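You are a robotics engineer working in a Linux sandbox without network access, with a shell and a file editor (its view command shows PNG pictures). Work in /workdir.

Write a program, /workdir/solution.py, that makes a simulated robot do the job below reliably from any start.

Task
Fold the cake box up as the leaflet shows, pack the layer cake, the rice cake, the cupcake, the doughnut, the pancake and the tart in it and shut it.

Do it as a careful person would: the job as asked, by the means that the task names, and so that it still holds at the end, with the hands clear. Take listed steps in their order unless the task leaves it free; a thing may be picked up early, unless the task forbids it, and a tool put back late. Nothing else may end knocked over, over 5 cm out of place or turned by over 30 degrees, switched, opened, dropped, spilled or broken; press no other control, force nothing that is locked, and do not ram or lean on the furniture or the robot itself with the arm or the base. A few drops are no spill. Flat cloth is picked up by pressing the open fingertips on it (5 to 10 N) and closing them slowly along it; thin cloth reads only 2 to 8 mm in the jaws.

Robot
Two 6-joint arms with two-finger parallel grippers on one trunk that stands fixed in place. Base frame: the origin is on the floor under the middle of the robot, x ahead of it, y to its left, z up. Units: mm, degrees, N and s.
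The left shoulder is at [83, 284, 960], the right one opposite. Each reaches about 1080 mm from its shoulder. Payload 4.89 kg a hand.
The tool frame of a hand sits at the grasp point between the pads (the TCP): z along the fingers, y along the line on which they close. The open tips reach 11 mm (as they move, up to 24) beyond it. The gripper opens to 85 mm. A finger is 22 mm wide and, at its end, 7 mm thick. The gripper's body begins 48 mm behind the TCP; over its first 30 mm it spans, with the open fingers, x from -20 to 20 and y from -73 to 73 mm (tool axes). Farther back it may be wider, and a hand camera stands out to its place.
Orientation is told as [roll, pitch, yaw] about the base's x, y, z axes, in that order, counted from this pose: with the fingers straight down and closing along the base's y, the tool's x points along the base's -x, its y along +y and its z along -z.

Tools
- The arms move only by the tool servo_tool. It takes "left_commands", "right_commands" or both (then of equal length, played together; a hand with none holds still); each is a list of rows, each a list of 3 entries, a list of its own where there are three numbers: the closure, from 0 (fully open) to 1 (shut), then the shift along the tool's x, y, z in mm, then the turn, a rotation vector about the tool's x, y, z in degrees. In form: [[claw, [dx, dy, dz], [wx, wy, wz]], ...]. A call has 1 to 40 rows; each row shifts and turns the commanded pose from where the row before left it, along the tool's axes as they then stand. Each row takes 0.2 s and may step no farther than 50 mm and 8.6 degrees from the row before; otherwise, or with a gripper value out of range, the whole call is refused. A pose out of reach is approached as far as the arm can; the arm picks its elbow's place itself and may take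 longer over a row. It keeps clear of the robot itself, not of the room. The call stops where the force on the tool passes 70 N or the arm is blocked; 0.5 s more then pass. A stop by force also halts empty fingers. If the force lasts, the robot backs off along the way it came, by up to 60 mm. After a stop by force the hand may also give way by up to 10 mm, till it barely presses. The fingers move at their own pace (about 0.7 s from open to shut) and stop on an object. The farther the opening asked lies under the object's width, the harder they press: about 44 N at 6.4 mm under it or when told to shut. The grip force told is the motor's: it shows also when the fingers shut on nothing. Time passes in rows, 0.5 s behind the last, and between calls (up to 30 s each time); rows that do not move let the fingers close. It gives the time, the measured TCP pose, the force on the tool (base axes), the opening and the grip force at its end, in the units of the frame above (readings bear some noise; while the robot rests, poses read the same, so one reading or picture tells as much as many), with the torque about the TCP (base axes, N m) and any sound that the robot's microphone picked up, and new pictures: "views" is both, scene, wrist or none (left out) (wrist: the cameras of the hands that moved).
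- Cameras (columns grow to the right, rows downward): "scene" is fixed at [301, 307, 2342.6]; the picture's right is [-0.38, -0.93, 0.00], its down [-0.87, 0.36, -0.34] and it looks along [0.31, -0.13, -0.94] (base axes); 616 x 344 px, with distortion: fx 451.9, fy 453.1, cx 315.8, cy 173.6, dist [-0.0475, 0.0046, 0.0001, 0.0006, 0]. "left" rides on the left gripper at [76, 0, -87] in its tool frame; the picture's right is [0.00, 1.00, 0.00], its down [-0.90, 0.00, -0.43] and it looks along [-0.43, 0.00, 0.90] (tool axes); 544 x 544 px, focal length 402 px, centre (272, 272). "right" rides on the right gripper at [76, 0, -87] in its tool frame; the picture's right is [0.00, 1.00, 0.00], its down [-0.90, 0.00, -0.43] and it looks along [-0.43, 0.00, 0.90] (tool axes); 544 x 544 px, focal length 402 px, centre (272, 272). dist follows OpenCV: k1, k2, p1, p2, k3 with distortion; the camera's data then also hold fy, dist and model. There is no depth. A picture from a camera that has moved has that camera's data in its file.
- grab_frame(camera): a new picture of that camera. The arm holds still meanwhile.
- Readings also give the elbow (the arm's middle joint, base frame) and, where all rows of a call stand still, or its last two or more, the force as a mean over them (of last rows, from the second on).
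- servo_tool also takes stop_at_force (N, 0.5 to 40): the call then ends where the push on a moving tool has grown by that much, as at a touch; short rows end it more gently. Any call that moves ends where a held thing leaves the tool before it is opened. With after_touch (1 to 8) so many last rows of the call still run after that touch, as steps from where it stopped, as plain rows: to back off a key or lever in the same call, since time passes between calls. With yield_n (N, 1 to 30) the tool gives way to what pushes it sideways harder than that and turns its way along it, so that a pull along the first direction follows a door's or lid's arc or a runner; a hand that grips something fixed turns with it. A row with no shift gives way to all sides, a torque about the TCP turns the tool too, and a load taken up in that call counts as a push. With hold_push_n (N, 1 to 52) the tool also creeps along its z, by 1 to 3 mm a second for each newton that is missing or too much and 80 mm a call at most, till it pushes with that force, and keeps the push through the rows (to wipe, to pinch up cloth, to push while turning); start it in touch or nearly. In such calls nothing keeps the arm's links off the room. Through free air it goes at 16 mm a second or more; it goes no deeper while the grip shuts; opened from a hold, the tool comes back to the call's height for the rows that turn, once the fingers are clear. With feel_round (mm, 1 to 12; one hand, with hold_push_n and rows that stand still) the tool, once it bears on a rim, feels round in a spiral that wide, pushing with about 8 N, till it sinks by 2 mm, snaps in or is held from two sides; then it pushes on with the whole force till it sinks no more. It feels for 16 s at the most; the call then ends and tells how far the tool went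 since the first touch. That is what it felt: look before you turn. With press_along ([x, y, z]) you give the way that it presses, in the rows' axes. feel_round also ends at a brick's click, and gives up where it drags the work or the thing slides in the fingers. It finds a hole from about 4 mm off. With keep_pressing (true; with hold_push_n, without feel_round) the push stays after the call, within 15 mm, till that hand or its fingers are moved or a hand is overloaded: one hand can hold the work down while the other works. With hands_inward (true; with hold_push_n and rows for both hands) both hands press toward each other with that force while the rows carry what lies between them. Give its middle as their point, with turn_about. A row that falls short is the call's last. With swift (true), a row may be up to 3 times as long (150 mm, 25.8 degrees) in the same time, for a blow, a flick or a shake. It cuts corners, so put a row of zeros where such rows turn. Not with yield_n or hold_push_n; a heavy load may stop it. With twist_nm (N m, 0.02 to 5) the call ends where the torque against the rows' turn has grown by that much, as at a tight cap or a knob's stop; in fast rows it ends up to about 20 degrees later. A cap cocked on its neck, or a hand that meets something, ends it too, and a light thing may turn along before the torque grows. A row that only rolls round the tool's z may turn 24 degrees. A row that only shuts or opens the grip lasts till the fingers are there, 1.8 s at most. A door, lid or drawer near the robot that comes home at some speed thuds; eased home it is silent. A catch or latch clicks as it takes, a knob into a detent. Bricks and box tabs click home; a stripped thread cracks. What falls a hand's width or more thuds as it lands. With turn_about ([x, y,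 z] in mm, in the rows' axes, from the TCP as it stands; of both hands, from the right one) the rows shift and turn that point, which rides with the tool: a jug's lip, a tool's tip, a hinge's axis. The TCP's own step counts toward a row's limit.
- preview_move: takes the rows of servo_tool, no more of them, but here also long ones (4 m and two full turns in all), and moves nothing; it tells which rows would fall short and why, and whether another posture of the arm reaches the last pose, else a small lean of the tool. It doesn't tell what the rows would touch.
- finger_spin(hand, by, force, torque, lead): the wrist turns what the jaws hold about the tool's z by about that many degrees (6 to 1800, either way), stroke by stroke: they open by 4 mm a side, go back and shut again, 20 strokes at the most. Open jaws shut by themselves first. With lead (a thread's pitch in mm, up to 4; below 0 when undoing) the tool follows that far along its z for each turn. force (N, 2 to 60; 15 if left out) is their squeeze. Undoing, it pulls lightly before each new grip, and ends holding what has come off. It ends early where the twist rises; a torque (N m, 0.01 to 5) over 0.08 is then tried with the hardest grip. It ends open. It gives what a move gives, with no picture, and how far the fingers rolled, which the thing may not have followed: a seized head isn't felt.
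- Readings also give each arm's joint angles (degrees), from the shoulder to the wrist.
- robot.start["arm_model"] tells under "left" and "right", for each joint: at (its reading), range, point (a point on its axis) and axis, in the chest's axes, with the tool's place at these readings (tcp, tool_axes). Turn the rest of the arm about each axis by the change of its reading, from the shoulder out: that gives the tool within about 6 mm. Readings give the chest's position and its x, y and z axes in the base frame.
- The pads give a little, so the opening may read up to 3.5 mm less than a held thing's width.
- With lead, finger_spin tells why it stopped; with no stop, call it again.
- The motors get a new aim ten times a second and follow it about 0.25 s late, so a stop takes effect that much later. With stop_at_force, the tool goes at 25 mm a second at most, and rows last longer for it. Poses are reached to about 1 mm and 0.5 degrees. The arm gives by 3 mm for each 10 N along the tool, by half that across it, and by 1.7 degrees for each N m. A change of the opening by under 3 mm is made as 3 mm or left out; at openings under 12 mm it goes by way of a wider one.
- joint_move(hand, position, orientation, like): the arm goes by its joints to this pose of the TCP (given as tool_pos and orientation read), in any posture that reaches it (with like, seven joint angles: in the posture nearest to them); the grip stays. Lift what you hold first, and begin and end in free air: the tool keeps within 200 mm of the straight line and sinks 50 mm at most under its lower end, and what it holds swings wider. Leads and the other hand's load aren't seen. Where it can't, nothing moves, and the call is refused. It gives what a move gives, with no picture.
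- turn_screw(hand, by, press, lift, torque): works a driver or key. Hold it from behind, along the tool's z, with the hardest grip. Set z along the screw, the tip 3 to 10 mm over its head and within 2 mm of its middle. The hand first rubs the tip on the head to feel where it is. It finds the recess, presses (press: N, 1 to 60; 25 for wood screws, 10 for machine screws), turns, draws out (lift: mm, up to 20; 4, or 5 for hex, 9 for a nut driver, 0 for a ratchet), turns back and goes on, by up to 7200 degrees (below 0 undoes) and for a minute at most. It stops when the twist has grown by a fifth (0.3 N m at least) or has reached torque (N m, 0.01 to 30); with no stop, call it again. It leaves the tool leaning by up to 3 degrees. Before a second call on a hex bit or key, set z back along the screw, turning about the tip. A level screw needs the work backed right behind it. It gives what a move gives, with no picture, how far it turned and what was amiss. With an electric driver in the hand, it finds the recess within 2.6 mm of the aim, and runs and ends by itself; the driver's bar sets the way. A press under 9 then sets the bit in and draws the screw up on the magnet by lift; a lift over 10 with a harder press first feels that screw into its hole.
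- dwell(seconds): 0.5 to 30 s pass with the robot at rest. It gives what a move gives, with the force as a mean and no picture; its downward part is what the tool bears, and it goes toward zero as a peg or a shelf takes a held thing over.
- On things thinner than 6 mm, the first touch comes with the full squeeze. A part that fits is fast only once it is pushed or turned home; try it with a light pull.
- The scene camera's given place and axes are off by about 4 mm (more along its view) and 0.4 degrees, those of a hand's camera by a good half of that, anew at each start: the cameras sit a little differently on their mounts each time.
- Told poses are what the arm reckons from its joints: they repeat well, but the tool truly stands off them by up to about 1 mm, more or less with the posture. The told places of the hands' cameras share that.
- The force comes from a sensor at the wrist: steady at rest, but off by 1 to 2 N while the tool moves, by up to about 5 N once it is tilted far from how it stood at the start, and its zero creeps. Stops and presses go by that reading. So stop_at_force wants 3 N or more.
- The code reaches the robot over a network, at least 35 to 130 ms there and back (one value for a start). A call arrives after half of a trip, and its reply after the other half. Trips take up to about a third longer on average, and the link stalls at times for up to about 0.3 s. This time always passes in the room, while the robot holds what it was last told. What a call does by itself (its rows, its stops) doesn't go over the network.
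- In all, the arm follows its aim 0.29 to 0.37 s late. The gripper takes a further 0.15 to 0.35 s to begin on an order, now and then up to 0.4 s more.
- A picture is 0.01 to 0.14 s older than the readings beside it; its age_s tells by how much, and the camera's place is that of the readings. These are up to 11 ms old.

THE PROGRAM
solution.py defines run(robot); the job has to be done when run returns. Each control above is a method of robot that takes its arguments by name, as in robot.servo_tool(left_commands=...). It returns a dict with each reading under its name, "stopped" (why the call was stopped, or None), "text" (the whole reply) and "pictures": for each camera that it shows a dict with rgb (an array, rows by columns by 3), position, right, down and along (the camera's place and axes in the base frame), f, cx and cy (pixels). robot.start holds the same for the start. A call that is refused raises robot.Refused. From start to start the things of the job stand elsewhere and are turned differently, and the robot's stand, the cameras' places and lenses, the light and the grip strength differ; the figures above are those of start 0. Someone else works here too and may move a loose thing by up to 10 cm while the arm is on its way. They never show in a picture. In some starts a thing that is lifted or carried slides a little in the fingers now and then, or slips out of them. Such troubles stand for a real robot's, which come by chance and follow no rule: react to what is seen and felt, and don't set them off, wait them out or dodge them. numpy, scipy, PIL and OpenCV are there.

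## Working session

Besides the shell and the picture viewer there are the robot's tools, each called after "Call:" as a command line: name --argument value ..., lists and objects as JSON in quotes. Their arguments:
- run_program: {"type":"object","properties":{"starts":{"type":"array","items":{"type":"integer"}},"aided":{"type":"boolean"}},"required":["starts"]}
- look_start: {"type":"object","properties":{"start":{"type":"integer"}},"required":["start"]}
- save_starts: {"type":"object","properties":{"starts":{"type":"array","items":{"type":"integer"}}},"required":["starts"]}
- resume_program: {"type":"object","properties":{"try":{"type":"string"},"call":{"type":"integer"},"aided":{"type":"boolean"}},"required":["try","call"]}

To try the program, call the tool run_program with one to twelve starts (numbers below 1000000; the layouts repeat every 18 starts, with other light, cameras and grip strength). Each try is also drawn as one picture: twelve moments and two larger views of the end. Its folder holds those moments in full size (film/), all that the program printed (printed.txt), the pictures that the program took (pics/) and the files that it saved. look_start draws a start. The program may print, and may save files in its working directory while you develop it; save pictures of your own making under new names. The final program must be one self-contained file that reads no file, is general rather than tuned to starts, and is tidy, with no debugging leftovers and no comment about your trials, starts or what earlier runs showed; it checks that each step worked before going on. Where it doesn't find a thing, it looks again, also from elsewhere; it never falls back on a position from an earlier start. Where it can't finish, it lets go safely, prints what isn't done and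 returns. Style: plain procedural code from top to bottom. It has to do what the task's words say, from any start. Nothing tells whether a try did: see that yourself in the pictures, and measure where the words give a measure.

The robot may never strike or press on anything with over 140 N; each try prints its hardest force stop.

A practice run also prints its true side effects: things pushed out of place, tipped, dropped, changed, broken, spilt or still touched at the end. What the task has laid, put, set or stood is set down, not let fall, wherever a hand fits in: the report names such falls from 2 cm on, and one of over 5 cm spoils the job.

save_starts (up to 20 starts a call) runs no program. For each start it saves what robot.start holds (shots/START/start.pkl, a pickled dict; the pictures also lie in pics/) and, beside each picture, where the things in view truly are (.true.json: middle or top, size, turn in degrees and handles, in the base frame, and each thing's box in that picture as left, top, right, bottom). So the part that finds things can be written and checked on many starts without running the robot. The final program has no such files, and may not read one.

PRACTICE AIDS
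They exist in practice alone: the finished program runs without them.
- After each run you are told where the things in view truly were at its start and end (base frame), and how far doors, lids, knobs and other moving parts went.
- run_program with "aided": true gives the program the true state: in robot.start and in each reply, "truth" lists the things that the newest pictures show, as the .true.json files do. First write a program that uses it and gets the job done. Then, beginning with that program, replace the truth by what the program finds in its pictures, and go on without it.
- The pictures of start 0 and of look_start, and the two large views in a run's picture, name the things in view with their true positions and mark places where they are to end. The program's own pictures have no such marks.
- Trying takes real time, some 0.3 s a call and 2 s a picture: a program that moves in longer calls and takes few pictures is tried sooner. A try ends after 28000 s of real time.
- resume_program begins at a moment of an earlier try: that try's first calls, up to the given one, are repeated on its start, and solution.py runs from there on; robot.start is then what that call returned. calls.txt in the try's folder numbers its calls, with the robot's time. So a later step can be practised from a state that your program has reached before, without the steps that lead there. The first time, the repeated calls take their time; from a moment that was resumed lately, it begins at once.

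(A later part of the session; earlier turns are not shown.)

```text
truly, at the start (base frame, mm): cake box middle [794.0, 93.0, 741.0], turned 23.0 degrees; layer cake middle [949.0, 456.0, 765.0], turned 67.0 degrees; cake box inside top [794.0, 95.0, 743.0], turned 23.0 degrees; rice cake middle [774.0, -281.0, 765.0], turned -84.0 degrees; cupcake middle [878.0, 502.0, 767.0], turned 55.0 degrees; doughnut middle [859.0, -287.0, 760.0], turned -96.0 degrees; pancake middle [806.0, 548.0, 761.0], turned 70.0 degrees; tart middle [943.0, -293.0, 761.0], turned -81.0 degrees; cake box left lid wing middle [610.0, 243.0, 741.0], turned to 0.0 degrees (shut 90.0, open 0.0); cake box lid middle [713.0, 283.0, 741.0], turned to -0.0 degrees (shut 90.0, open 0.0); cake box lid flap middle [676.0, 371.0, 741.0], turned to 0.0 degrees (shut 90.0, open 0.0); cake box left front ear middle [726.0, -53.0, 741.0], turned to -0.0 degrees (shut 90.0, open 0.0); cake box left back ear middle [642.0, 143.0, 741.0], turned to 0.0 degrees (shut 90.0, open 0.0); cake box back wall middle [753.0, 191.0, 741.0], turned to -0.0 degrees (shut 90.0, open 0.0); cake box right lid wing middle [814.0, 329.0, 741.0], turned to 0.0 degrees (shut 90.0, open 0.0); cake box left side middle [683.0, 46.0, 741.0], turned to 0.0 degrees (shut 90.0, open 0.0)
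truly, at the end (base frame, mm): cake box middle [756.0, -23.0, 741.0], turned 0.0 degrees; layer cake middle [703.0, 11.0, 758.0], turned 1.0 degrees; cake box inside top [756.0, -21.0, 743.0], turned 0.0 degrees; rice cake middle [701.0, -58.0, 758.0], turned 0.0 degrees; cupcake middle [752.0, 15.0, 760.0], turned 49.0 degrees; doughnut middle [755.0, -48.0, 753.0], turned -106.0 degrees; pancake middle [804.0, 14.0, 754.0], turned 1.0 degrees; tart middle [809.0, -49.0, 754.0], turned -89.0 degrees; leaf board middle [859.0, -287.0, 745.0], turned -91.0 degrees; cake box wall top middle [756.0, -102.0, 789.0], turned to 93.7 degrees (shut 90.0, open 0.0); cake box front wall middle [756.0, -105.0, 766.0], turned to 89.4 degrees (shut 90.0, open 0.0); cake box back wall middle [756.0, 59.0, 766.0], turned to 87.5 degrees (shut 90.0, open 0.0); cake box inner wall middle [756.0, -98.0, 765.0], turned to 85.5 degrees (shut 90.0, open 0.0); cake box lid flap middle [756.0, -93.0, 765.0], turned to 85.5 degrees (shut 90.0, open 0.0); cake box left back ear middle [686.0, 55.0, 765.0], turned to 89.4 degrees (shut 90.0, open 0.0); leaf board middle [878.0, 502.0, 745.0], turned 60.0 degrees
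truly, parts that move: cake box left lid wing turns from 90 (shut) to 0 (open) degrees: 0 at the start, -0.4 to 162.1 on the way, 94.8 at the end; cake box lid turns from 90 (shut) to 0 (open) degrees: -0 at the start, -1.2 to 94.2 on the way, 94.2 at the end; cake box lid flap turns from 90 (shut) to 0 (open) degrees: 0 at the start, 0 to 103.3 on the way, 85.5 at the end; cake box left front ear turns from 90 (shut) to 0 (open) degrees: -0 at the start, -33.8 to 160.2 on the way, 89.6 at the end; cake box left back ear turns from 90 (shut) to 0 (open) degrees: 0 at the start, -33.8 to 162.4 on the way, 89.4 at the end; cake box back wall turns from 90 (shut) to 0 (open) degrees: -0 at the start, -0 to 90.7 on the way, 87.5 at the end; cake box right lid wing turns from 90 (shut) to 0 (open) degrees: 0 at the start, 0 to 161.4 on the way, 94.4 at the end; cake box left side turns from 90 (shut) to 0 (open) degrees: 0 at the start, -0.3 to 148 on the way, 90 at the end
The box is folded, packed and shut.

start 137: the program ran to its end; ended at 853 s after 398 calls; force stops 0; side effects: none; picture: runs/075_start137/film.png
truly, at the start (base frame, mm): cake box middle [819.0, -74.0, 741.0], turned 5.0 degrees; layer cake middle [748.0, 389.0, 765.0], turned -114.0 degrees; cake box inside top [819.0, -72.0, 743.0], turned 5.0 degrees; rice cake middle [804.0, -566.0, 765.0], turned 22.0 degrees; cupcake middle [819.0, 342.0, 767.0], turned -126.0 degrees; doughnut middle [786.0, -483.0, 760.0], turned 10.0 degrees; pancake middle [889.0, 294.0, 761.0], turned -111.0 degrees; tart middle [768.0, -400.0, 761.0], turned 25.0 degrees; cake box left lid wing middle [692.0, 126.0, 741.0], turned to 0.0 degrees (shut 90.0, open 0.0); cake box left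 back ear middle [690.0, 21.0, 741.0], turned to 0.0 degrees (shut 90.0, open 0.0); cake box lid middle [802.0, 132.0, 741.0], turned to 0.0 degrees (shut 90.0, open 0.0); cake box lid flap middle [794.0, 227.0, 741.0], turned to 0.0 degrees (shut 90.0, open 0.0); cake box left side middle [699.0, -84.0, 741.0], turned to 0.0 degrees (shut 90.0, open 0.0); cake box back wall middle [810.0, 32.0, 741.0], turned to -0.0 degrees (shut 90.0, open 0.0)
truly, at the end (base frame, mm): cake box middle [706.0, -70.0, 741.0], turned 0.0 degrees; layer cake middle [652.0, -35.0, 758.0], turned -180.0 degrees; cake box inside top [706.0, -68.0, 743.0], turned 0.0 degrees; rice cake middle [652.0, -105.0, 758.0], turned 0.0 degrees; cupcake middle [700.0, -30.0, 760.0], turned -120.0 degrees; doughnut middle [706.0, -96.0, 753.0], turned 15.0 degrees; pancake middle [754.0, -34.0, 754.0], turned -180.0 degrees; tart middle [759.0, -97.0, 754.0], turned 23.0 degrees; leaf board middle [786.0, -483.0, 745.0], turned 15.0 degrees; leaf board middle [819.0, 342.0, 745.0], turned -121.0 degrees; cake box wall top middle [706.0, -148.0, 789.0], turned to 94.4 degrees (shut 90.0, open 0.0); cake box front wall middle [706.0, -152.0, 766.0], turned to 89.4 degrees (shut 90.0, open 0.0); cake box back wall middle [706.0, 13.0, 766.0], turned to 87.6 degrees (shut 90.0, open 0.0); cake box inner wall middle [706.0, -145.0, 765.0], turned to 84.7 degrees (shut 90.0, open 0.0); cake box lid flap middle [706.0, -140.0, 765.0], turned to 85.7 degrees (shut 90.0, open 0.0); cake box left back ear middle [637.0, 8.0, 765.0], turned to 91.3 degrees (shut 90.0, open 0.0)
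truly, parts that move: cake box left lid wing turns from 90 (shut) to 0 (open) degrees: 0 at the start, -0.2 to 163.7 on the way, 96 at the end; cake box left back ear turns from 90 (shut) to 0 (open) degrees: 0 at the start, -36 to 162 on the way, 91.3 at the end; cake box lid turns from 90 (shut) to 0 (open) degrees: 0 at the start, -1.3 to 94 on the way, 94 at the end; cake box lid flap turns from 90 (shut) to 0 (open) degrees: 0 at the start, 0 to 103.7 on the way, 85.7 at the end; cake box left side turns from 90 (shut) to 0 (open) degrees: 0 at the start, -0.1 to 148.5 on the way, 90.1 at the end; cake box back wall turns from 90 (shut) to 0 (open) degrees: -0 at the start, -0 to 90.7 on the way, 87.6 at the end; cake box left front ear turns from 90 (shut) to 0 (open) degrees: -0 at the start, -36.1 to 155.7 on the way, 89.6 at the end; cake box front wall turns from 90 (shut) to 0 (open) degrees: -0 at the start, -0 to 90.5 on the way, 89.4 at the end
The box is folded, packed and shut.

start 138: the program ran to its end; ended at 847 s after 381 calls; force stops 0; side effects: none; picture: runs/075_start138/film.png
truly, at the start (base frame, mm): cake box middle [768.0, 37.0, 741.0], turned -179.0 degrees; layer cake middle [779.0, 330.0, 765.0], turned -80.0 degrees; cake box inside top [769.0, 36.0, 743.0], turned -179.0 degrees; rice cake middle [744.0, -498.0, 765.0], turned -107.0 degrees; cupcake middle [864.0, 330.0, 767.0], turned -92.0 degrees; doughnut middle [820.0, -536.0, 760.0], turned -119.0 degrees; pancake middle [950.0, 330.0, 761.0], turned -77.0 degrees; tart middle [897.0, -573.0, 761.0], turned -104.0 degrees; cake box right lid wing middle [663.0, -174.0, 741.0], turned to 0.0 degrees (shut 90.0, open 0.0); cake box lid flap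 middle [776.0, -265.0, 741.0], turned to 0.0 degrees (shut 90.0, open 0.0); cake box lid middle [773.0, -169.0, 741.0], turned to 0.0 degrees (shut 90.0, open 0.0); cake box right back ear middle [651.0, -71.0, 741.0], turned to 0.0 degrees (shut 90.0, open 0.0)
truly, at the end (base frame, mm): cake box middle [706.0, 60.0, 741.0], turned 180.0 degrees; cake box inside top [706.0, 58.0, 743.0], turned 180.0 degrees; leaf board middle [864.0, 330.0, 745.0], turned -87.0 degrees; cake box wall top middle [707.0, 138.0, 789.0], turned to 94.7 degrees (shut 90.0, open 0.0); cake box front wall middle [707.0, 142.0, 766.0], turned to 89.4 degrees (shut 90.0, open 0.0); cake box back wall middle [705.0, -23.0, 766.0], turned to 87.7 degrees (shut 90.0, open 0.0); cake box inner wall middle [707.0, 135.0, 765.0], turned to 84.4 degrees (shut 90.0, open 0.0); cake box right front ear middle [640.0, 139.0, 765.0], turned to 89.6 degrees (shut 90.0, open 0.0); cake box lid flap middle [707.0, 130.0, 763.0], turned to 84.9 degrees (shut 90.0, open 0.0); cake box right back ear middle [636.0, -17.0, 765.0], turned to 91.3 degrees (shut 90.0, open 0.0); box leaflet middle [1032.0, -179.0, 873.0], turned -92.0 degrees; cake box lid middle [706.0, 53.0, 786.0], turned to 94.8 degrees (shut 90.0, open 0.0); leaf board middle [820.0, -536.0, 745.0], turned -114.0 degrees; cake box right lid wing middle [616.0, 56.0, 768.0], turned to 96.0 degrees (shut 90.0, open 0.0); cake box right side middle [610.0, 61.0, 766.0], turned to 90.1 degrees (shut 90.0, open 0.0); cake box left lid wing middle [796.0, 55.0, 768.0], turned to 96.1 degrees (shut 90.0, open 0.0)
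truly, parts that move: cake box right lid wing turns from 90 (shut) to 0 (open) degrees: 0 at the start, -0.2 to 163.7 on the way, 96 at the end; cake box lid flap turns from 90 (shut) to 0 (open) degrees: 0 at the start, 0 to 103.8 on the way, 84.9 at the end; cake box lid turns from 90 (shut) to 0 (open) degrees: 0 at the start, -1.2 to 94.8 on the way, 94.8 at the end; cake box right back ear turns from 90 (shut) to 0 (open) degrees: 0 at the start, -39.2 to 160.4 on the way, 91.3 at the end; cake box right front ear turns from 90 (shut) to 0 (open) degrees: -0 at the start, -39.3 to 156.6 on the way, 89.6 at the end; cake box wall top turns from 90 (shut) to 0 (open) degrees: -0 at the start, -0 to 98 on the way, 94.7 at the end; cake box right side turns from 90 (shut) to 0 (open) degrees: 0 at the start, -0.1 to 149.3 on the way, 90.1 at the end; cake box front wall turns from 90 (shut) to 0 (open) degrees: -0 at the start, -0 to 90.4 on the way, 89.4 at the end
The box is folded, packed and shut.

start 139: the program ran to its end; ended at 853 s after 391 calls; force stops 0; side effects: none; picture: runs/075_start139/film.png
truly, at the start (base frame, mm): cake box middle [810.0, -118.0, 741.0], turned 175.0 degrees; layer cake middle [727.0, 442.0, 765.0], turned -142.0 degrees; cake box inside top [810.0, -119.0, 743.0], turned 175.0 degrees; rice cake middle [1038.0, -536.0, 765.0], turned 120.0 degrees; cupcake middle [768.0, 367.0, 767.0], turned -154.0 degrees; doughnut middle [959.0, -566.0, 760.0], turned 108.0 degrees; pancake middle [808.0, 292.0, 761.0], turned -139.0 degrees; tart middle [879.0, -596.0, 761.0], turned 123.0 degrees; cake box right lid wing middle [681.0, -316.0, 741.0], turned to 0.0 degrees (shut 90.0, open 0.0); cake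 box lid flap middle [782.0, -419.0, 741.0], turned to 0.0 degrees (shut 90.0, open 0.0); cake box lid middle [791.0, -323.0, 741.0], turned to 0.0 degrees (shut 90.0, open 0.0); cake box right back ear middle [680.0, -211.0, 741.0], turned to 0.0 degrees (shut 90.0, open 0.0); cake box back wall middle [800.0, -223.0, 741.0], turned to -0.0 degrees (shut 90.0, open 0.0); cake box left lid wing middle [901.0, -336.0, 741.0], turned to 0.0 degrees (shut 90.0, open 0.0); leaf board middle [768.0, 367.0, 745.0], turned -149.0 degrees; cake box right front ear middle [700.0, 0.0, 741.0], turned to -0.0 degrees (shut 90.0, open 0.0)
truly, at the end (base frame, mm): cake box inside top [707.0, 56.0, 743.0], turned 180.0 degrees; leaf board middle [768.0, 367.0, 745.0], turned -149.0 degrees; cake box wall top middle [708.0, 136.0, 789.0], turned to 93.7 degrees (shut 90.0, open 0.0); cake box front wall middle [708.0, 139.0, 766.0], turned to 89.4 degrees (shut 90.0, open 0.0); cake box back wall middle [706.0, -25.0, 766.0], turned to 87.6 degrees (shut 90.0, open 0.0); cake box inner wall middle [708.0, 132.0, 765.0], turned to 85.5 degrees (shut 90.0, open 0.0); cake box right front ear middle [640.0, 136.0, 766.0], turned to 89.6 degrees (shut 90.0, open 0.0); cake box lid flap middle [708.0, 128.0, 766.0], turned to 85.8 degrees (shut 90.0, open 0.0); cake box right back ear middle [637.0, -20.0, 765.0], turned to 91.1 degrees (shut 90.0, open 0.0); cake box lid middle [707.0, 50.0, 787.0], turned to 93.9 degrees (shut 90.0, open 0.0); cake box right lid wing middle [617.0, 54.0, 769.0], turned to 95.7 degrees (shut 90.0, open 0.0); cake box right side middle [611.0, 58.0, 766.0], turned to 89.9 degrees (shut 90.0, open 0.0); cake box left lid wing middle [797.0, 52.0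, 769.0], turned to 95.1 degrees (shut 90.0, open 0.0); cake box left side middle [804.0, 57.0, 766.0], turned to 89.6 degrees (shut 90.0, open 0.0)
truly, parts that move: cake box right lid wing turns from 90 (shut) to 0 (open) degrees: 0 at the start, 0 to 163.5 on the way, 95.7 at the end; cake box lid flap turns from 90 (shut) to 0 (open) degrees: 0 at the start, 0 to 103.4 on the way, 85.8 at the end; cake box lid turns from 90 (shut) to 0 (open) degrees: 0 at the start, -1.3 to 93.9 on the way, 93.9 at the end; cake box right back ear turns from 90 (shut) to 0 (open) degrees: 0 at the start, -34.7 to 162.2 on the way, 91.1 at the end; cake box back wall turns from 90 (shut) to 0 (open) degrees: -0 at the start, -0 to 90.7 on the way, 87.6 at the end; cake box left lid wing turns from 90 (shut) to 0 (open) degrees: 0 at the start, 0 to 162.3 on the way, 95.1 at the end; cake box right front ear turns from 90 (shut) to 0 (open) degrees: -0 at the start, -34.7 to 157 on the way, 89.6 at the end; cake box right side turns from 90 (shut) to 0 (open) degrees: 0 at the start, -0.3 to 148.2 on the way, 89.9 at the end
The box is folded, packed and shut.

start 140: the program ran to its end; ended at 841 s after 402 calls; force stops 0; side effects: none; picture: runs/075_start140/film.png
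truly, at the start (base frame, mm): cake box middle [818.0, 131.0, 741.0], turned 170.0 degrees; layer cake middle [751.0, 419.0, 765.0], turned -31.0 degrees; cake box inside top [818.0, 129.0, 743.0], turned 170.0 degrees; rice cake middle [829.0, -448.0, 765.0], turned -17.0 degrees; cupcake middle [807.0, 483.0, 767.0], turned -43.0 degrees; doughnut middle [867.0, -372.0, 760.0], turned -29.0 degrees; pancake middle [862.0, 548.0, 761.0], turned -28.0 degrees; tart middle [905.0, -295.0, 761.0], turned -14.0 degrees; cake box right front ear middle [718.0, 257.0, 741.0], turned to -0.0 degrees (shut 90.0, open 0.0); cake box right side middle [699.0, 151.0, 741.0], turned to 0.0 degrees (shut 90.0, open 0.0); cake box right lid wing middle [674.0, -57.0, 741.0], turned to 0.0 degrees (shut 90.0, open 0.0); cake box right back ear middle [682.0, 47.0, 741.0], turned to 0.0 degrees (shut 90.0, open 0.0); cake box lid flap middle [768.0, -167.0, 741.0], turned to 0.0 degrees (shut 90.0, open 0.0); cake box front wall middle [836.0, 235.0, 741.0], turned to -0.0 degrees (shut 90.0, open 0.0); cake box wall top middle [841.0, 262.0, 741.0], turned to -0.0 degrees (shut 90.0, open 0.0); cake box lid middle [784.0, -73.0, 741.0], turned to 0.0 degrees (shut 90.0, open 0.0)
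truly, at the end (base frame, mm): cake box middle [707.0, 76.0, 741.0], turned -180.0 degrees; cake box inside top [707.0, 74.0, 743.0], turned -180.0 degrees; leaf board middle [807.0, 483.0, 745.0], turned -38.0 degrees; cake box wall top middle [706.0, 154.0, 789.0], turned to 92.8 degrees (shut 90.0, open 0.0); leaf board middle [867.0, -372.0, 745.0], turned -24.0 degrees; cake box front wall middle [706.0, 157.0, 766.0], turned to 89.4 degrees (shut 90.0, open 0.0); cake box back wall middle [708.0, -7.0, 766.0], turned to 87.6 degrees (shut 90.0, open 0.0); cake box inner wall middle [706.0, 150.0, 766.0], turned to 86.4 degrees (shut 90.0, open 0.0); cake box right front ear middle [639.0, 153.0, 766.0], turned to 89.6 degrees (shut 90.0, open 0.0); cake box lid flap middle [706.0, 146.0, 765.0], turned to 85.4 degrees (shut 90.0, open 0.0); cake box lid middle [707.0, 69.0, 787.0], turned to 94.2 degrees (shut 90.0, open 0.0); cake box right lid wing middle [617.0, 70.0, 769.0], turned to 96.5 degrees (shut 90.0, open 0.0); cake box right side middle [610.0, 75.0, 766.0], turned to 90.0 degrees (shut 90.0, open 0.0); cake box left lid wing middle [797.0, 72.0, 769.0], turned to 95.7 degrees (shut 90.0, open 0.0); cake box left side middle [804.0, 76.0, 766.0], turned to 89.5 degrees (shut 90.0, open 0.0)
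truly, parts that move: cake box right front ear turns from 90 (shut) to 0 (open) degrees: -0 at the start, -38.2 to 158.2 on the way, 89.6 at the end; cake box right side turns from 90 (shut) to 0 (open) degrees: 0 at the start, 0 to 149 on the way, 90 at the end; cake box right lid wing turns from 90 (shut) to 0 (open) degrees: 0 at the start, -0.3 to 164.7 on the way, 96.5 at the end; cake box right back ear turns from 90 (shut) to 0 (open) degrees: 0 at the start, -38.2 to 160.4 on the way, 89.9 at the end; cake box lid flap turns from 90 (shut) to 0 (open) degrees: 0 at the start, 0 to 103.5 on the way, 85.4 at the end; cake box front wall turns from 90 (shut) to 0 (open) degrees: -0 at the start, -0 to 90.4 on the way, 89.4 at the end; cake box wall top turns from 90 (shut) to 0 (open) degrees: -0 at the start, -0 to 97.8 on the way, 92.8 at the end; cake box lid turns from 90 (shut) to 0 (open) degrees: 0 at the start, -1.2 to 94.2 on the way, 94.2 at the end
The box is folded, packed and shut.

start 141: the program ran to its end; ended at 892 s after 420 calls; force stops 0; side effects: none; picture: runs/075_start141/film.png
truly, at the start (base frame, mm): cake box middle [772.0, 45.0, 741.0], turned -161.0 degrees; layer cake middle [873.0, 461.0, 765.0], turned 106.0 degrees; cake box inside top [773.0, 44.0, 743.0], turned -161.0 degrees; rice cake middle [837.0, -469.0, 765.0], turned 47.0 degrees; cupcake middle [788.0, 451.0, 767.0], turned 94.0 degrees; doughnut middle [785.0, -401.0, 760.0], turned 35.0 degrees; pancake middle [703.0, 442.0, 761.0], turned 109.0 degrees; tart middle [733.0, -334.0, 761.0], turned 50.0 degrees; cake box right lid wing middle [736.0, -189.0, 741.0], turned to 0.0 degrees (shut 90.0, open 0.0); cake box inner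 wall middle [720.0, 197.0, 741.0], turned to 0.0 degrees (shut 90.0, open 0.0); leaf board middle [788.0, 451.0, 745.0], turned 99.0 degrees; cake box right back ear middle [692.0, -93.0, 741.0], turned to 0.0 degrees (shut 90.0, open 0.0); cake box wall top middle [729.0, 171.0, 741.0], turned to -0.0 degrees (shut 90.0, open 0.0); leaf board middle [785.0, -401.0, 745.0], turned 40.0 degrees; cake box front wall middle [738.0, 145.0, 741.0], turned to -0.0 degrees (shut 90.0, open 0.0); cake box right front ear middle [623.0, 108.0, 741.0], turned to -0.0 degrees (shut 90.0, open 0.0)
truly, at the end (base frame, mm): cake box middle [708.0, 97.0, 741.0], turned 178.0 degrees; cake box inside top [708.0, 96.0, 743.0], turned 178.0 degrees; leaf board middle [788.0, 451.0, 745.0], turned 99.0 degrees; leaf board middle [783.0, -402.0, 745.0], turned 41.0 degrees; cake box wall top middle [711.0, 176.0, 789.0], turned to 93.8 degrees (shut 90.0, open 0.0); cake box front wall middle [711.0, 179.0, 766.0], turned to 89.4 degrees (shut 90.0, open 0.0); cake box inner wall middle [711.0, 172.0, 765.0], turned to 85.4 degrees (shut 90.0, open 0.0); cake box back wall middle [706.0, 15.0, 766.0], turned to 87.5 degrees (shut 90.0, open 0.0); cake box right front ear middle [643.0, 178.0, 766.0], turned to 89.6 degrees (shut 90.0, open 0.0); cake box lid flap middle [710.0, 167.0, 765.0], turned to 85.3 degrees (shut 90.0, open 0.0); cake box right back ear middle [636.0, 21.0, 765.0], turned to 89.4 degrees (shut 90.0, open 0.0); cake box lid middle [708.0, 90.0, 787.0], turned to 94.3 degrees (shut 90.0, open 0.0); cake box right side middle [612.0, 100.0, 766.0], turned to 90.0 degrees (shut 90.0, open 0.0); cake box right lid wing middle [618.0, 95.0, 768.0], turned to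 95.0 degrees (shut 90.0, open 0.0); cake box left lid wing middle [798.0, 90.0, 769.0], turned to 96.1 degrees (shut 90.0, open 0.0); cake box left side middle [805.0, 94.0, 766.0], turned to 89.7 degrees (shut 90.0, open 0.0)
truly, parts that move: cake box right lid wing turns from 90 (shut) to 0 (open) degrees: 0 at the start, -0.1 to 162.3 on the way, 95 at the end; cake box inner wall turns from 90 (shut) to 0 (open) degrees: 0 at the start, 0 to 108.9 on the way, 85.4 at the end; cake box right back ear turns from 90 (shut) to 0 (open) degrees: 0 at the start, -36 to 161.4 on the way, 89.4 at the end; cake box wall top turns from 90 (shut) to 0 (open) degrees: -0 at the start, -0 to 98 on the way, 93.8 at the end; cake box front wall turns from 90 (shut) to 0 (open) degrees: -0 at the start, -0 to 90.5 on the way, 89.4 at the end; cake box right front ear turns from 90 (shut) to 0 (open) degrees: -0 at the start, -36 to 157.6 on the way, 89.6 at the end; cake box right side turns from 90 (shut) to 0 (open) degrees: 0 at the start, -0.5 to 148.5 on the way, 90 at the end; cake box back wall turns from 90 (shut) to 0 (open) degrees: -0 at the start, -0 to 90.7 on the way, 87.5 at the end
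The box is folded, packed and shut.

start 142: the program ran to its end; ended at 869 s after 404 calls; force stops 0; side effects: none; picture: runs/075_start142/film.png
truly, at the start (base frame, mm): cake box middle [822.0, -41.0, 741.0], turned 7.0 degrees; layer cake middle [873.0, 411.0, 765.0], turned -8.0 degrees; cake box inside top [822.0, -39.0, 743.0], turned 7.0 degrees; rice cake middle [876.0, -476.0, 765.0], turned -12.0 degrees; cupcake middle [899.0, 492.0, 767.0], turned -20.0 degrees; doughnut middle [907.0, -397.0, 760.0], turned -24.0 degrees; pancake middle [925.0, 573.0, 761.0], turned -5.0 degrees; tart middle [938.0, -318.0, 761.0], turned -9.0 degrees; cake box left front ear middle [716.0, -163.0, 741.0], turned to -0.0 degrees (shut 90.0, open 0.0); cake box left side middle [702.0, -56.0, 741.0], turned to 0.0 degrees (shut 90.0, open 0.0); cake box left back ear middle [689.0, 48.0, 741.0], turned to 0.0 degrees (shut 90.0, open 0.0)
truly, at the end (base frame, mm): cake box middle [707.0, -66.0, 741.0], turned 1.0 degrees; layer cake middle [654.0, -37.0, 758.0], turned -89.0 degrees; cake box inside top [707.0, -64.0, 743.0], turned 1.0 degrees; rice cake middle [654.0, -101.0, 758.0], turned 1.0 degrees; cupcake middle [702.0, -27.0, 760.0], turned -23.0 degrees; doughnut middle [707.0, -90.0, 753.0], turned -26.0 degrees; pancake middle [757.0, -27.0, 754.0], turned 1.0 degrees; tart middle [759.0, -90.0, 754.0], turned -14.0 degrees; cake box wall top middle [708.0, -145.0, 789.0], turned to 91.3 degrees (shut 90.0, open 0.0); leaf board middle [907.0, -397.0, 745.0], turned -19.0 degrees; cake box front wall middle [708.0, -148.0, 766.0], turned to 89.4 degrees (shut 90.0, open 0.0); cake box back wall middle [706.0,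 16.0, 766.0], turned to 87.7 degrees (shut 90.0, open 0.0); cake box inner wall middle [708.0, -141.0, 766.0], turned to 87.8 degrees (shut 90.0, open 0.0); cake box lid flap middle [708.0, -136.0, 764.0], turned to 85.3 degrees (shut 90.0, open 0.0); cake box left back ear middle [636.0, 11.0, 766.0], turned to 90.7 degrees (shut 90.0, open 0.0); cake box right back ear middle [776.0, 12.0, 766.0], turned to 91.0 degrees (shut 90.0, open 0.0)
truly, parts that move: cake box left front ear turns from 90 (shut) to 0 (open) degrees: -0 at the start, -30.5 to 155.9 on the way, 89.6 at the end; cake box left side turns from 90 (shut) to 0 (open) degrees: 0 at the start, 0 to 147.3 on the way, 89.5 at the end; cake box left back ear turns from 90 (shut) to 0 (open) degrees: 0 at the start, -30.5 to 159.3 on the way, 90.7 at the end; cake box left lid wing turns from 90 (shut) to 0 (open) degrees: 0 at the start, 0 to 163.3 on the way, 95.8 at the end; cake box lid turns from 90 (shut) to 0 (open) degrees: 0 at the start, -1.3 to 94.4 on the way, 94.4 at the end; cake box lid flap turns from 90 (shut) to 0 (open) degrees: 0 at the start, 0 to 103.2 on the way, 85.3 at the end; cake box back wall turns from 90 (shut) to 0 (open) degrees: -0 at the start, -0 to 90.7 on the way, 87.7 at the end; cake box front wall turns from 90 (shut) to 0 (open) degrees: -0 at the start, -0 to 90.5 on the way, 89.4 at the end
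The box is folded, packed and shut.

start 143: the program ran to its end; ended at 896 s after 425 calls; force stops 0; side effects: none; picture: runs/075_start143/film.png
truly, at the start (base frame, mm): cake box middle [831.0, 92.0, 741.0], turned 176.0 degrees; layer cake middle [880.0, 560.0, 765.0], turned 138.0 degrees; cake box inside top [831.0, 90.0, 743.0], turned 176.0 degrees; rice cake middle [865.0, -367.0, 765.0], turned -167.0 degrees; cupcake middle [813.0, 508.0, 767.0], turned 126.0 degrees; doughnut middle [869.0, -452.0, 760.0], turned -179.0 degrees; pancake middle [746.0, 455.0, 761.0], turned 141.0 degrees; tart middle [874.0, -537.0, 761.0], turned -164.0 degrees; cake box right front ear middle [719.0, 208.0, 741.0], turned to -0.0 degrees (shut 90.0, open 0.0); cake box right side middle [711.0, 101.0, 741.0], turned to 0.0 degrees (shut 90.0, open 0.0); cake box inner wall middle [843.0, 251.0, 741.0], turned to 0.0 degrees (shut 90.0, open 0.0); cake box wall top middle [841.0, 225.0, 741.0], turned to -0.0 degrees (shut 90.0, open 0.0); cake box front wall middle [839.0, 197.0, 741.0], turned to -0.0 degrees (shut 90.0, open 0.0); cake box right back ear middle [703.0, -4.0, 741.0], turned to 0.0 degrees (shut 90.0, open 0.0)
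truly, at the end (base frame, mm): cake box middle [706.0, 77.0, 741.0], turned -180.0 degrees; cake box inside top [706.0, 75.0, 743.0], turned -180.0 degrees; leaf board middle [813.0, 508.0, 745.0], turned 131.0 degrees; cake box wall top middle [706.0, 155.0, 789.0], turned to 91.7 degrees (shut 90.0, open 0.0); cake box front wall middle [706.0, 158.0, 766.0], turned to 89.4 degrees (shut 90.0, open 0.0); cake box back wall middle [707.0, -6.0, 766.0], turned to 87.5 degrees (shut 90.0, open 0.0); cake box inner wall middle [706.0, 151.0, 766.0], turned to 87.4 degrees (shut 90.0, open 0.0); cake box right front ear middle [639.0, 155.0, 766.0], turned to 89.6 degrees (shut 90.0, open 0.0); cake box lid flap middle [706.0, 147.0, 766.0], turned to 85.6 degrees (shut 90.0, open 0.0); cake box right back ear middle [637.0, -2.0, 765.0], turned to 89.4 degrees (shut 90.0, open 0.0); leaf board middle [869.0, -452.0, 745.0], turned -174.0 degrees; cake box lid middle [706.0, 70.0, 787.0], turned to 94.1 degrees (shut 90.0, open 0.0); cake box right lid wing middle [616.0, 72.0, 769.0], turned to 93.8 degrees (shut 90.0, open 0.0); cake box right side middle [610.0, 76.0, 766.0], turned to 90.0 degrees (shut 90.0, open 0.0); cake box left lid wing middle [797.0, 73.0, 769.0], turned to 93.8 degrees (shut 90.0, open 0.0); cake box left side middle [803.0, 77.0, 766.0], turned to 89.5 degrees (shut 90.0, open 0.0)
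truly, parts that move: cake box right front ear turns from 90 (shut) to 0 (open) degrees: -0 at the start, -37.9 to 158.7 on the way, 89.6 at the end; cake box right side turns from 90 (shut) to 0 (open) degrees: 0 at the start, -0.3 to 148.9 on the way, 90 at the end; cake box inner wall turns from 90 (shut) to 0 (open) degrees: 0 at the start, 0 to 109.8 on the way, 87.4 at the end; cake box wall top turns from 90 (shut) to 0 (open) degrees: -0 at the start, -0 to 98.1 on the way, 91.7 at the end; cake box front wall turns from 90 (shut) to 0 (open) degrees: -0 at the start, -0 to 90.5 on the way, 89.4 at the end; cake box right back ear turns from 90 (shut) to 0 (open) degrees: 0 at the start, -37.9 to 160.2 on the way, 89.4 at the end; cake box right lid wing turns from 90 (shut) to 0 (open) degrees: 0 at the start, -0.3 to 160.6 on the way, 93.8 at the end; cake box lid flap turns from 90 (shut) to 0 (open) degrees: 0 at the start, 0 to 105.8 on the way, 85.6 at the end
The box is folded, packed and shut.

start 144: the program ran to its end; ended at 858 s after 393 calls; force stops 0; side effects: none; picture: runs/075_start144/film.png
truly, at the start (base frame, mm): cake box middle [842.0, 8.0, 741.0], turned 17.0 degrees; layer cake middle [879.0, 631.0, 765.0], turned 155.0 degrees; cake box inside top [841.0, 10.0, 743.0], turned 17.0 degrees; rice cake middle [758.0, -331.0, 765.0], turned -52.0 degrees; cupcake middle [831.0, 561.0, 767.0], turned 143.0 degrees; doughnut middle [833.0, -290.0, 760.0], turned -64.0 degrees; pancake middle [782.0, 491.0, 761.0], turned 158.0 degrees; tart middle [908.0, -250.0, 761.0], turned -49.0 degrees; cake box lid flap middle [751.0, 297.0, 741.0], turned to 0.0 degrees (shut 90.0, open 0.0); cake box left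 lid wing middle [674.0, 175.0, 741.0], turned to 0.0 degrees (shut 90.0, open 0.0); cake box lid middle [780.0, 205.0, 741.0], turned to 0.0 degrees (shut 90.0, open 0.0); cake box right lid wing middle [885.0, 241.0, 741.0], turned to 0.0 degrees (shut 90.0, open 0.0); cake box left back ear middle [695.0, 72.0, 741.0], turned to 0.0 degrees (shut 90.0, open 0.0); leaf board middle [831.0, 561.0, 745.0], turned 148.0 degrees; cake box back wall middle [810.0, 109.0, 741.0], turned to -0.0 degrees (shut 90.0, open 0.0); cake box left front ear middle [759.0, -130.0, 741.0], turned to -0.0 degrees (shut 90.0, open 0.0)
truly, at the end (base frame, mm): cake box middle [706.0, -60.0, 741.0], turned 0.0 degrees; layer cake middle [655.0, -24.0, 758.0], turned -179.0 degrees; cake box inside top [706.0, -58.0, 743.0], turned 0.0 degrees; rice cake middle [653.0, -94.0, 758.0], turned 1.0 degrees; cupcake middle [704.0, -19.0, 760.0], turned 134.0 degrees; doughnut middle [705.0, -83.0, 753.0], turned -71.0 degrees; pancake middle [758.0, -20.0, 754.0], turned -179.0 degrees; tart middle [759.0, -85.0, 754.0], turned -59.0 degrees; leaf board middle [833.0, -290.0, 745.0], turned -59.0 degrees; cake box wall top middle [706.0, -138.0, 789.0], turned to 91.6 degrees (shut 90.0, open 0.0); cake box front wall middle [707.0, -142.0, 766.0], turned to 89.4 degrees (shut 90.0, open 0.0); cake box back wall middle [706.0, 23.0, 766.0], turned to 87.8 degrees (shut 90.0, open 0.0); cake box inner wall middle [706.0, -135.0, 766.0], turned to 87.5 degrees (shut 90.0, open 0.0); cake box lid flap middle [706.0, -130.0, 764.0], turned to 85.2 degrees (shut 90.0, open 0.0); cake box left back ear middle [637.0, 17.0, 765.0], turned to 92.1 degrees (shut 90.0, open 0.0); cake box right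 back ear middle [776.0, 17.0, 766.0], turned to 92.1 degrees (shut 90.0, open 0.0)
truly, parts that move: cake box lid flap turns from 90 (shut) to 0 (open) degrees: 0 at the start, 0 to 103 on the way, 85.2 at the end; cake box left lid wing turns from 90 (shut) to 0 (open) degrees: 0 at the start, -0.5 to 163.8 on the way, 96 at the end; cake box lid turns from 90 (shut) to 0 (open) degrees: 0 at the start, -0.4 to 94.5 on the way, 94.5 at the end; cake box right lid wing turns from 90 (shut) to 0 (open) degrees: 0 at the start, 0 to 162.8 on the way, 95.5 at the end; cake box left back ear turns from 90 (shut) to 0 (open) degrees: 0 at the start, -44.1 to 159.6 on the way, 92.1 at the end; cake box back wall turns from 90 (shut) to 0 (open) degrees: -0 at the start, -0 to 90.7 on the way, 87.8 at the end; cake box left front ear turns from 90 (shut) to 0 (open) degrees: -0 at the start, -44.1 to 155.3 on the way, 89.6 at the end; cake box left side turns from 90 (shut) to 0 (open) degrees: 0 at the start, -0.3 to 150.5 on the way, 89.9 at the end
The box is folded, packed and shut.
```

```bash
cd /workdir && mkdir -p good075 && cp solution.py dev/p[0-9]_*.py good075/ && ls && ls dev
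```

```text
dev
good054
good056
good061
good063
good065
good071
good075
old
pics
runs
shots
solution.py
start0
view_montage.png
view_strip_a.png
view_strip_b.png
base.py
data.py
debug.py
exp_grip.py
exp_grip2.py
exp_grip3.py
exp_grip4.py
exp_grip5.py
geom.py
handrect.py
lay.py
lg.sh
lib.py
mk.sh
montage.py
p1_head.py
p2_vision.py
p3_fold.py
p4_pack.py
p5_run.py
rect.py
res.py
run1.py
steps.py
strip.py
t_blank.py
t_cake.py
t_cake2.py
t_col.py
t_edge.py
t_eval.py
t_eval2.py
t_nb.py
t_out.py
t_plan.py
t_reach.py
t_reach2.py
t_set.py
t_show.py
t_tray.py
views.py
```

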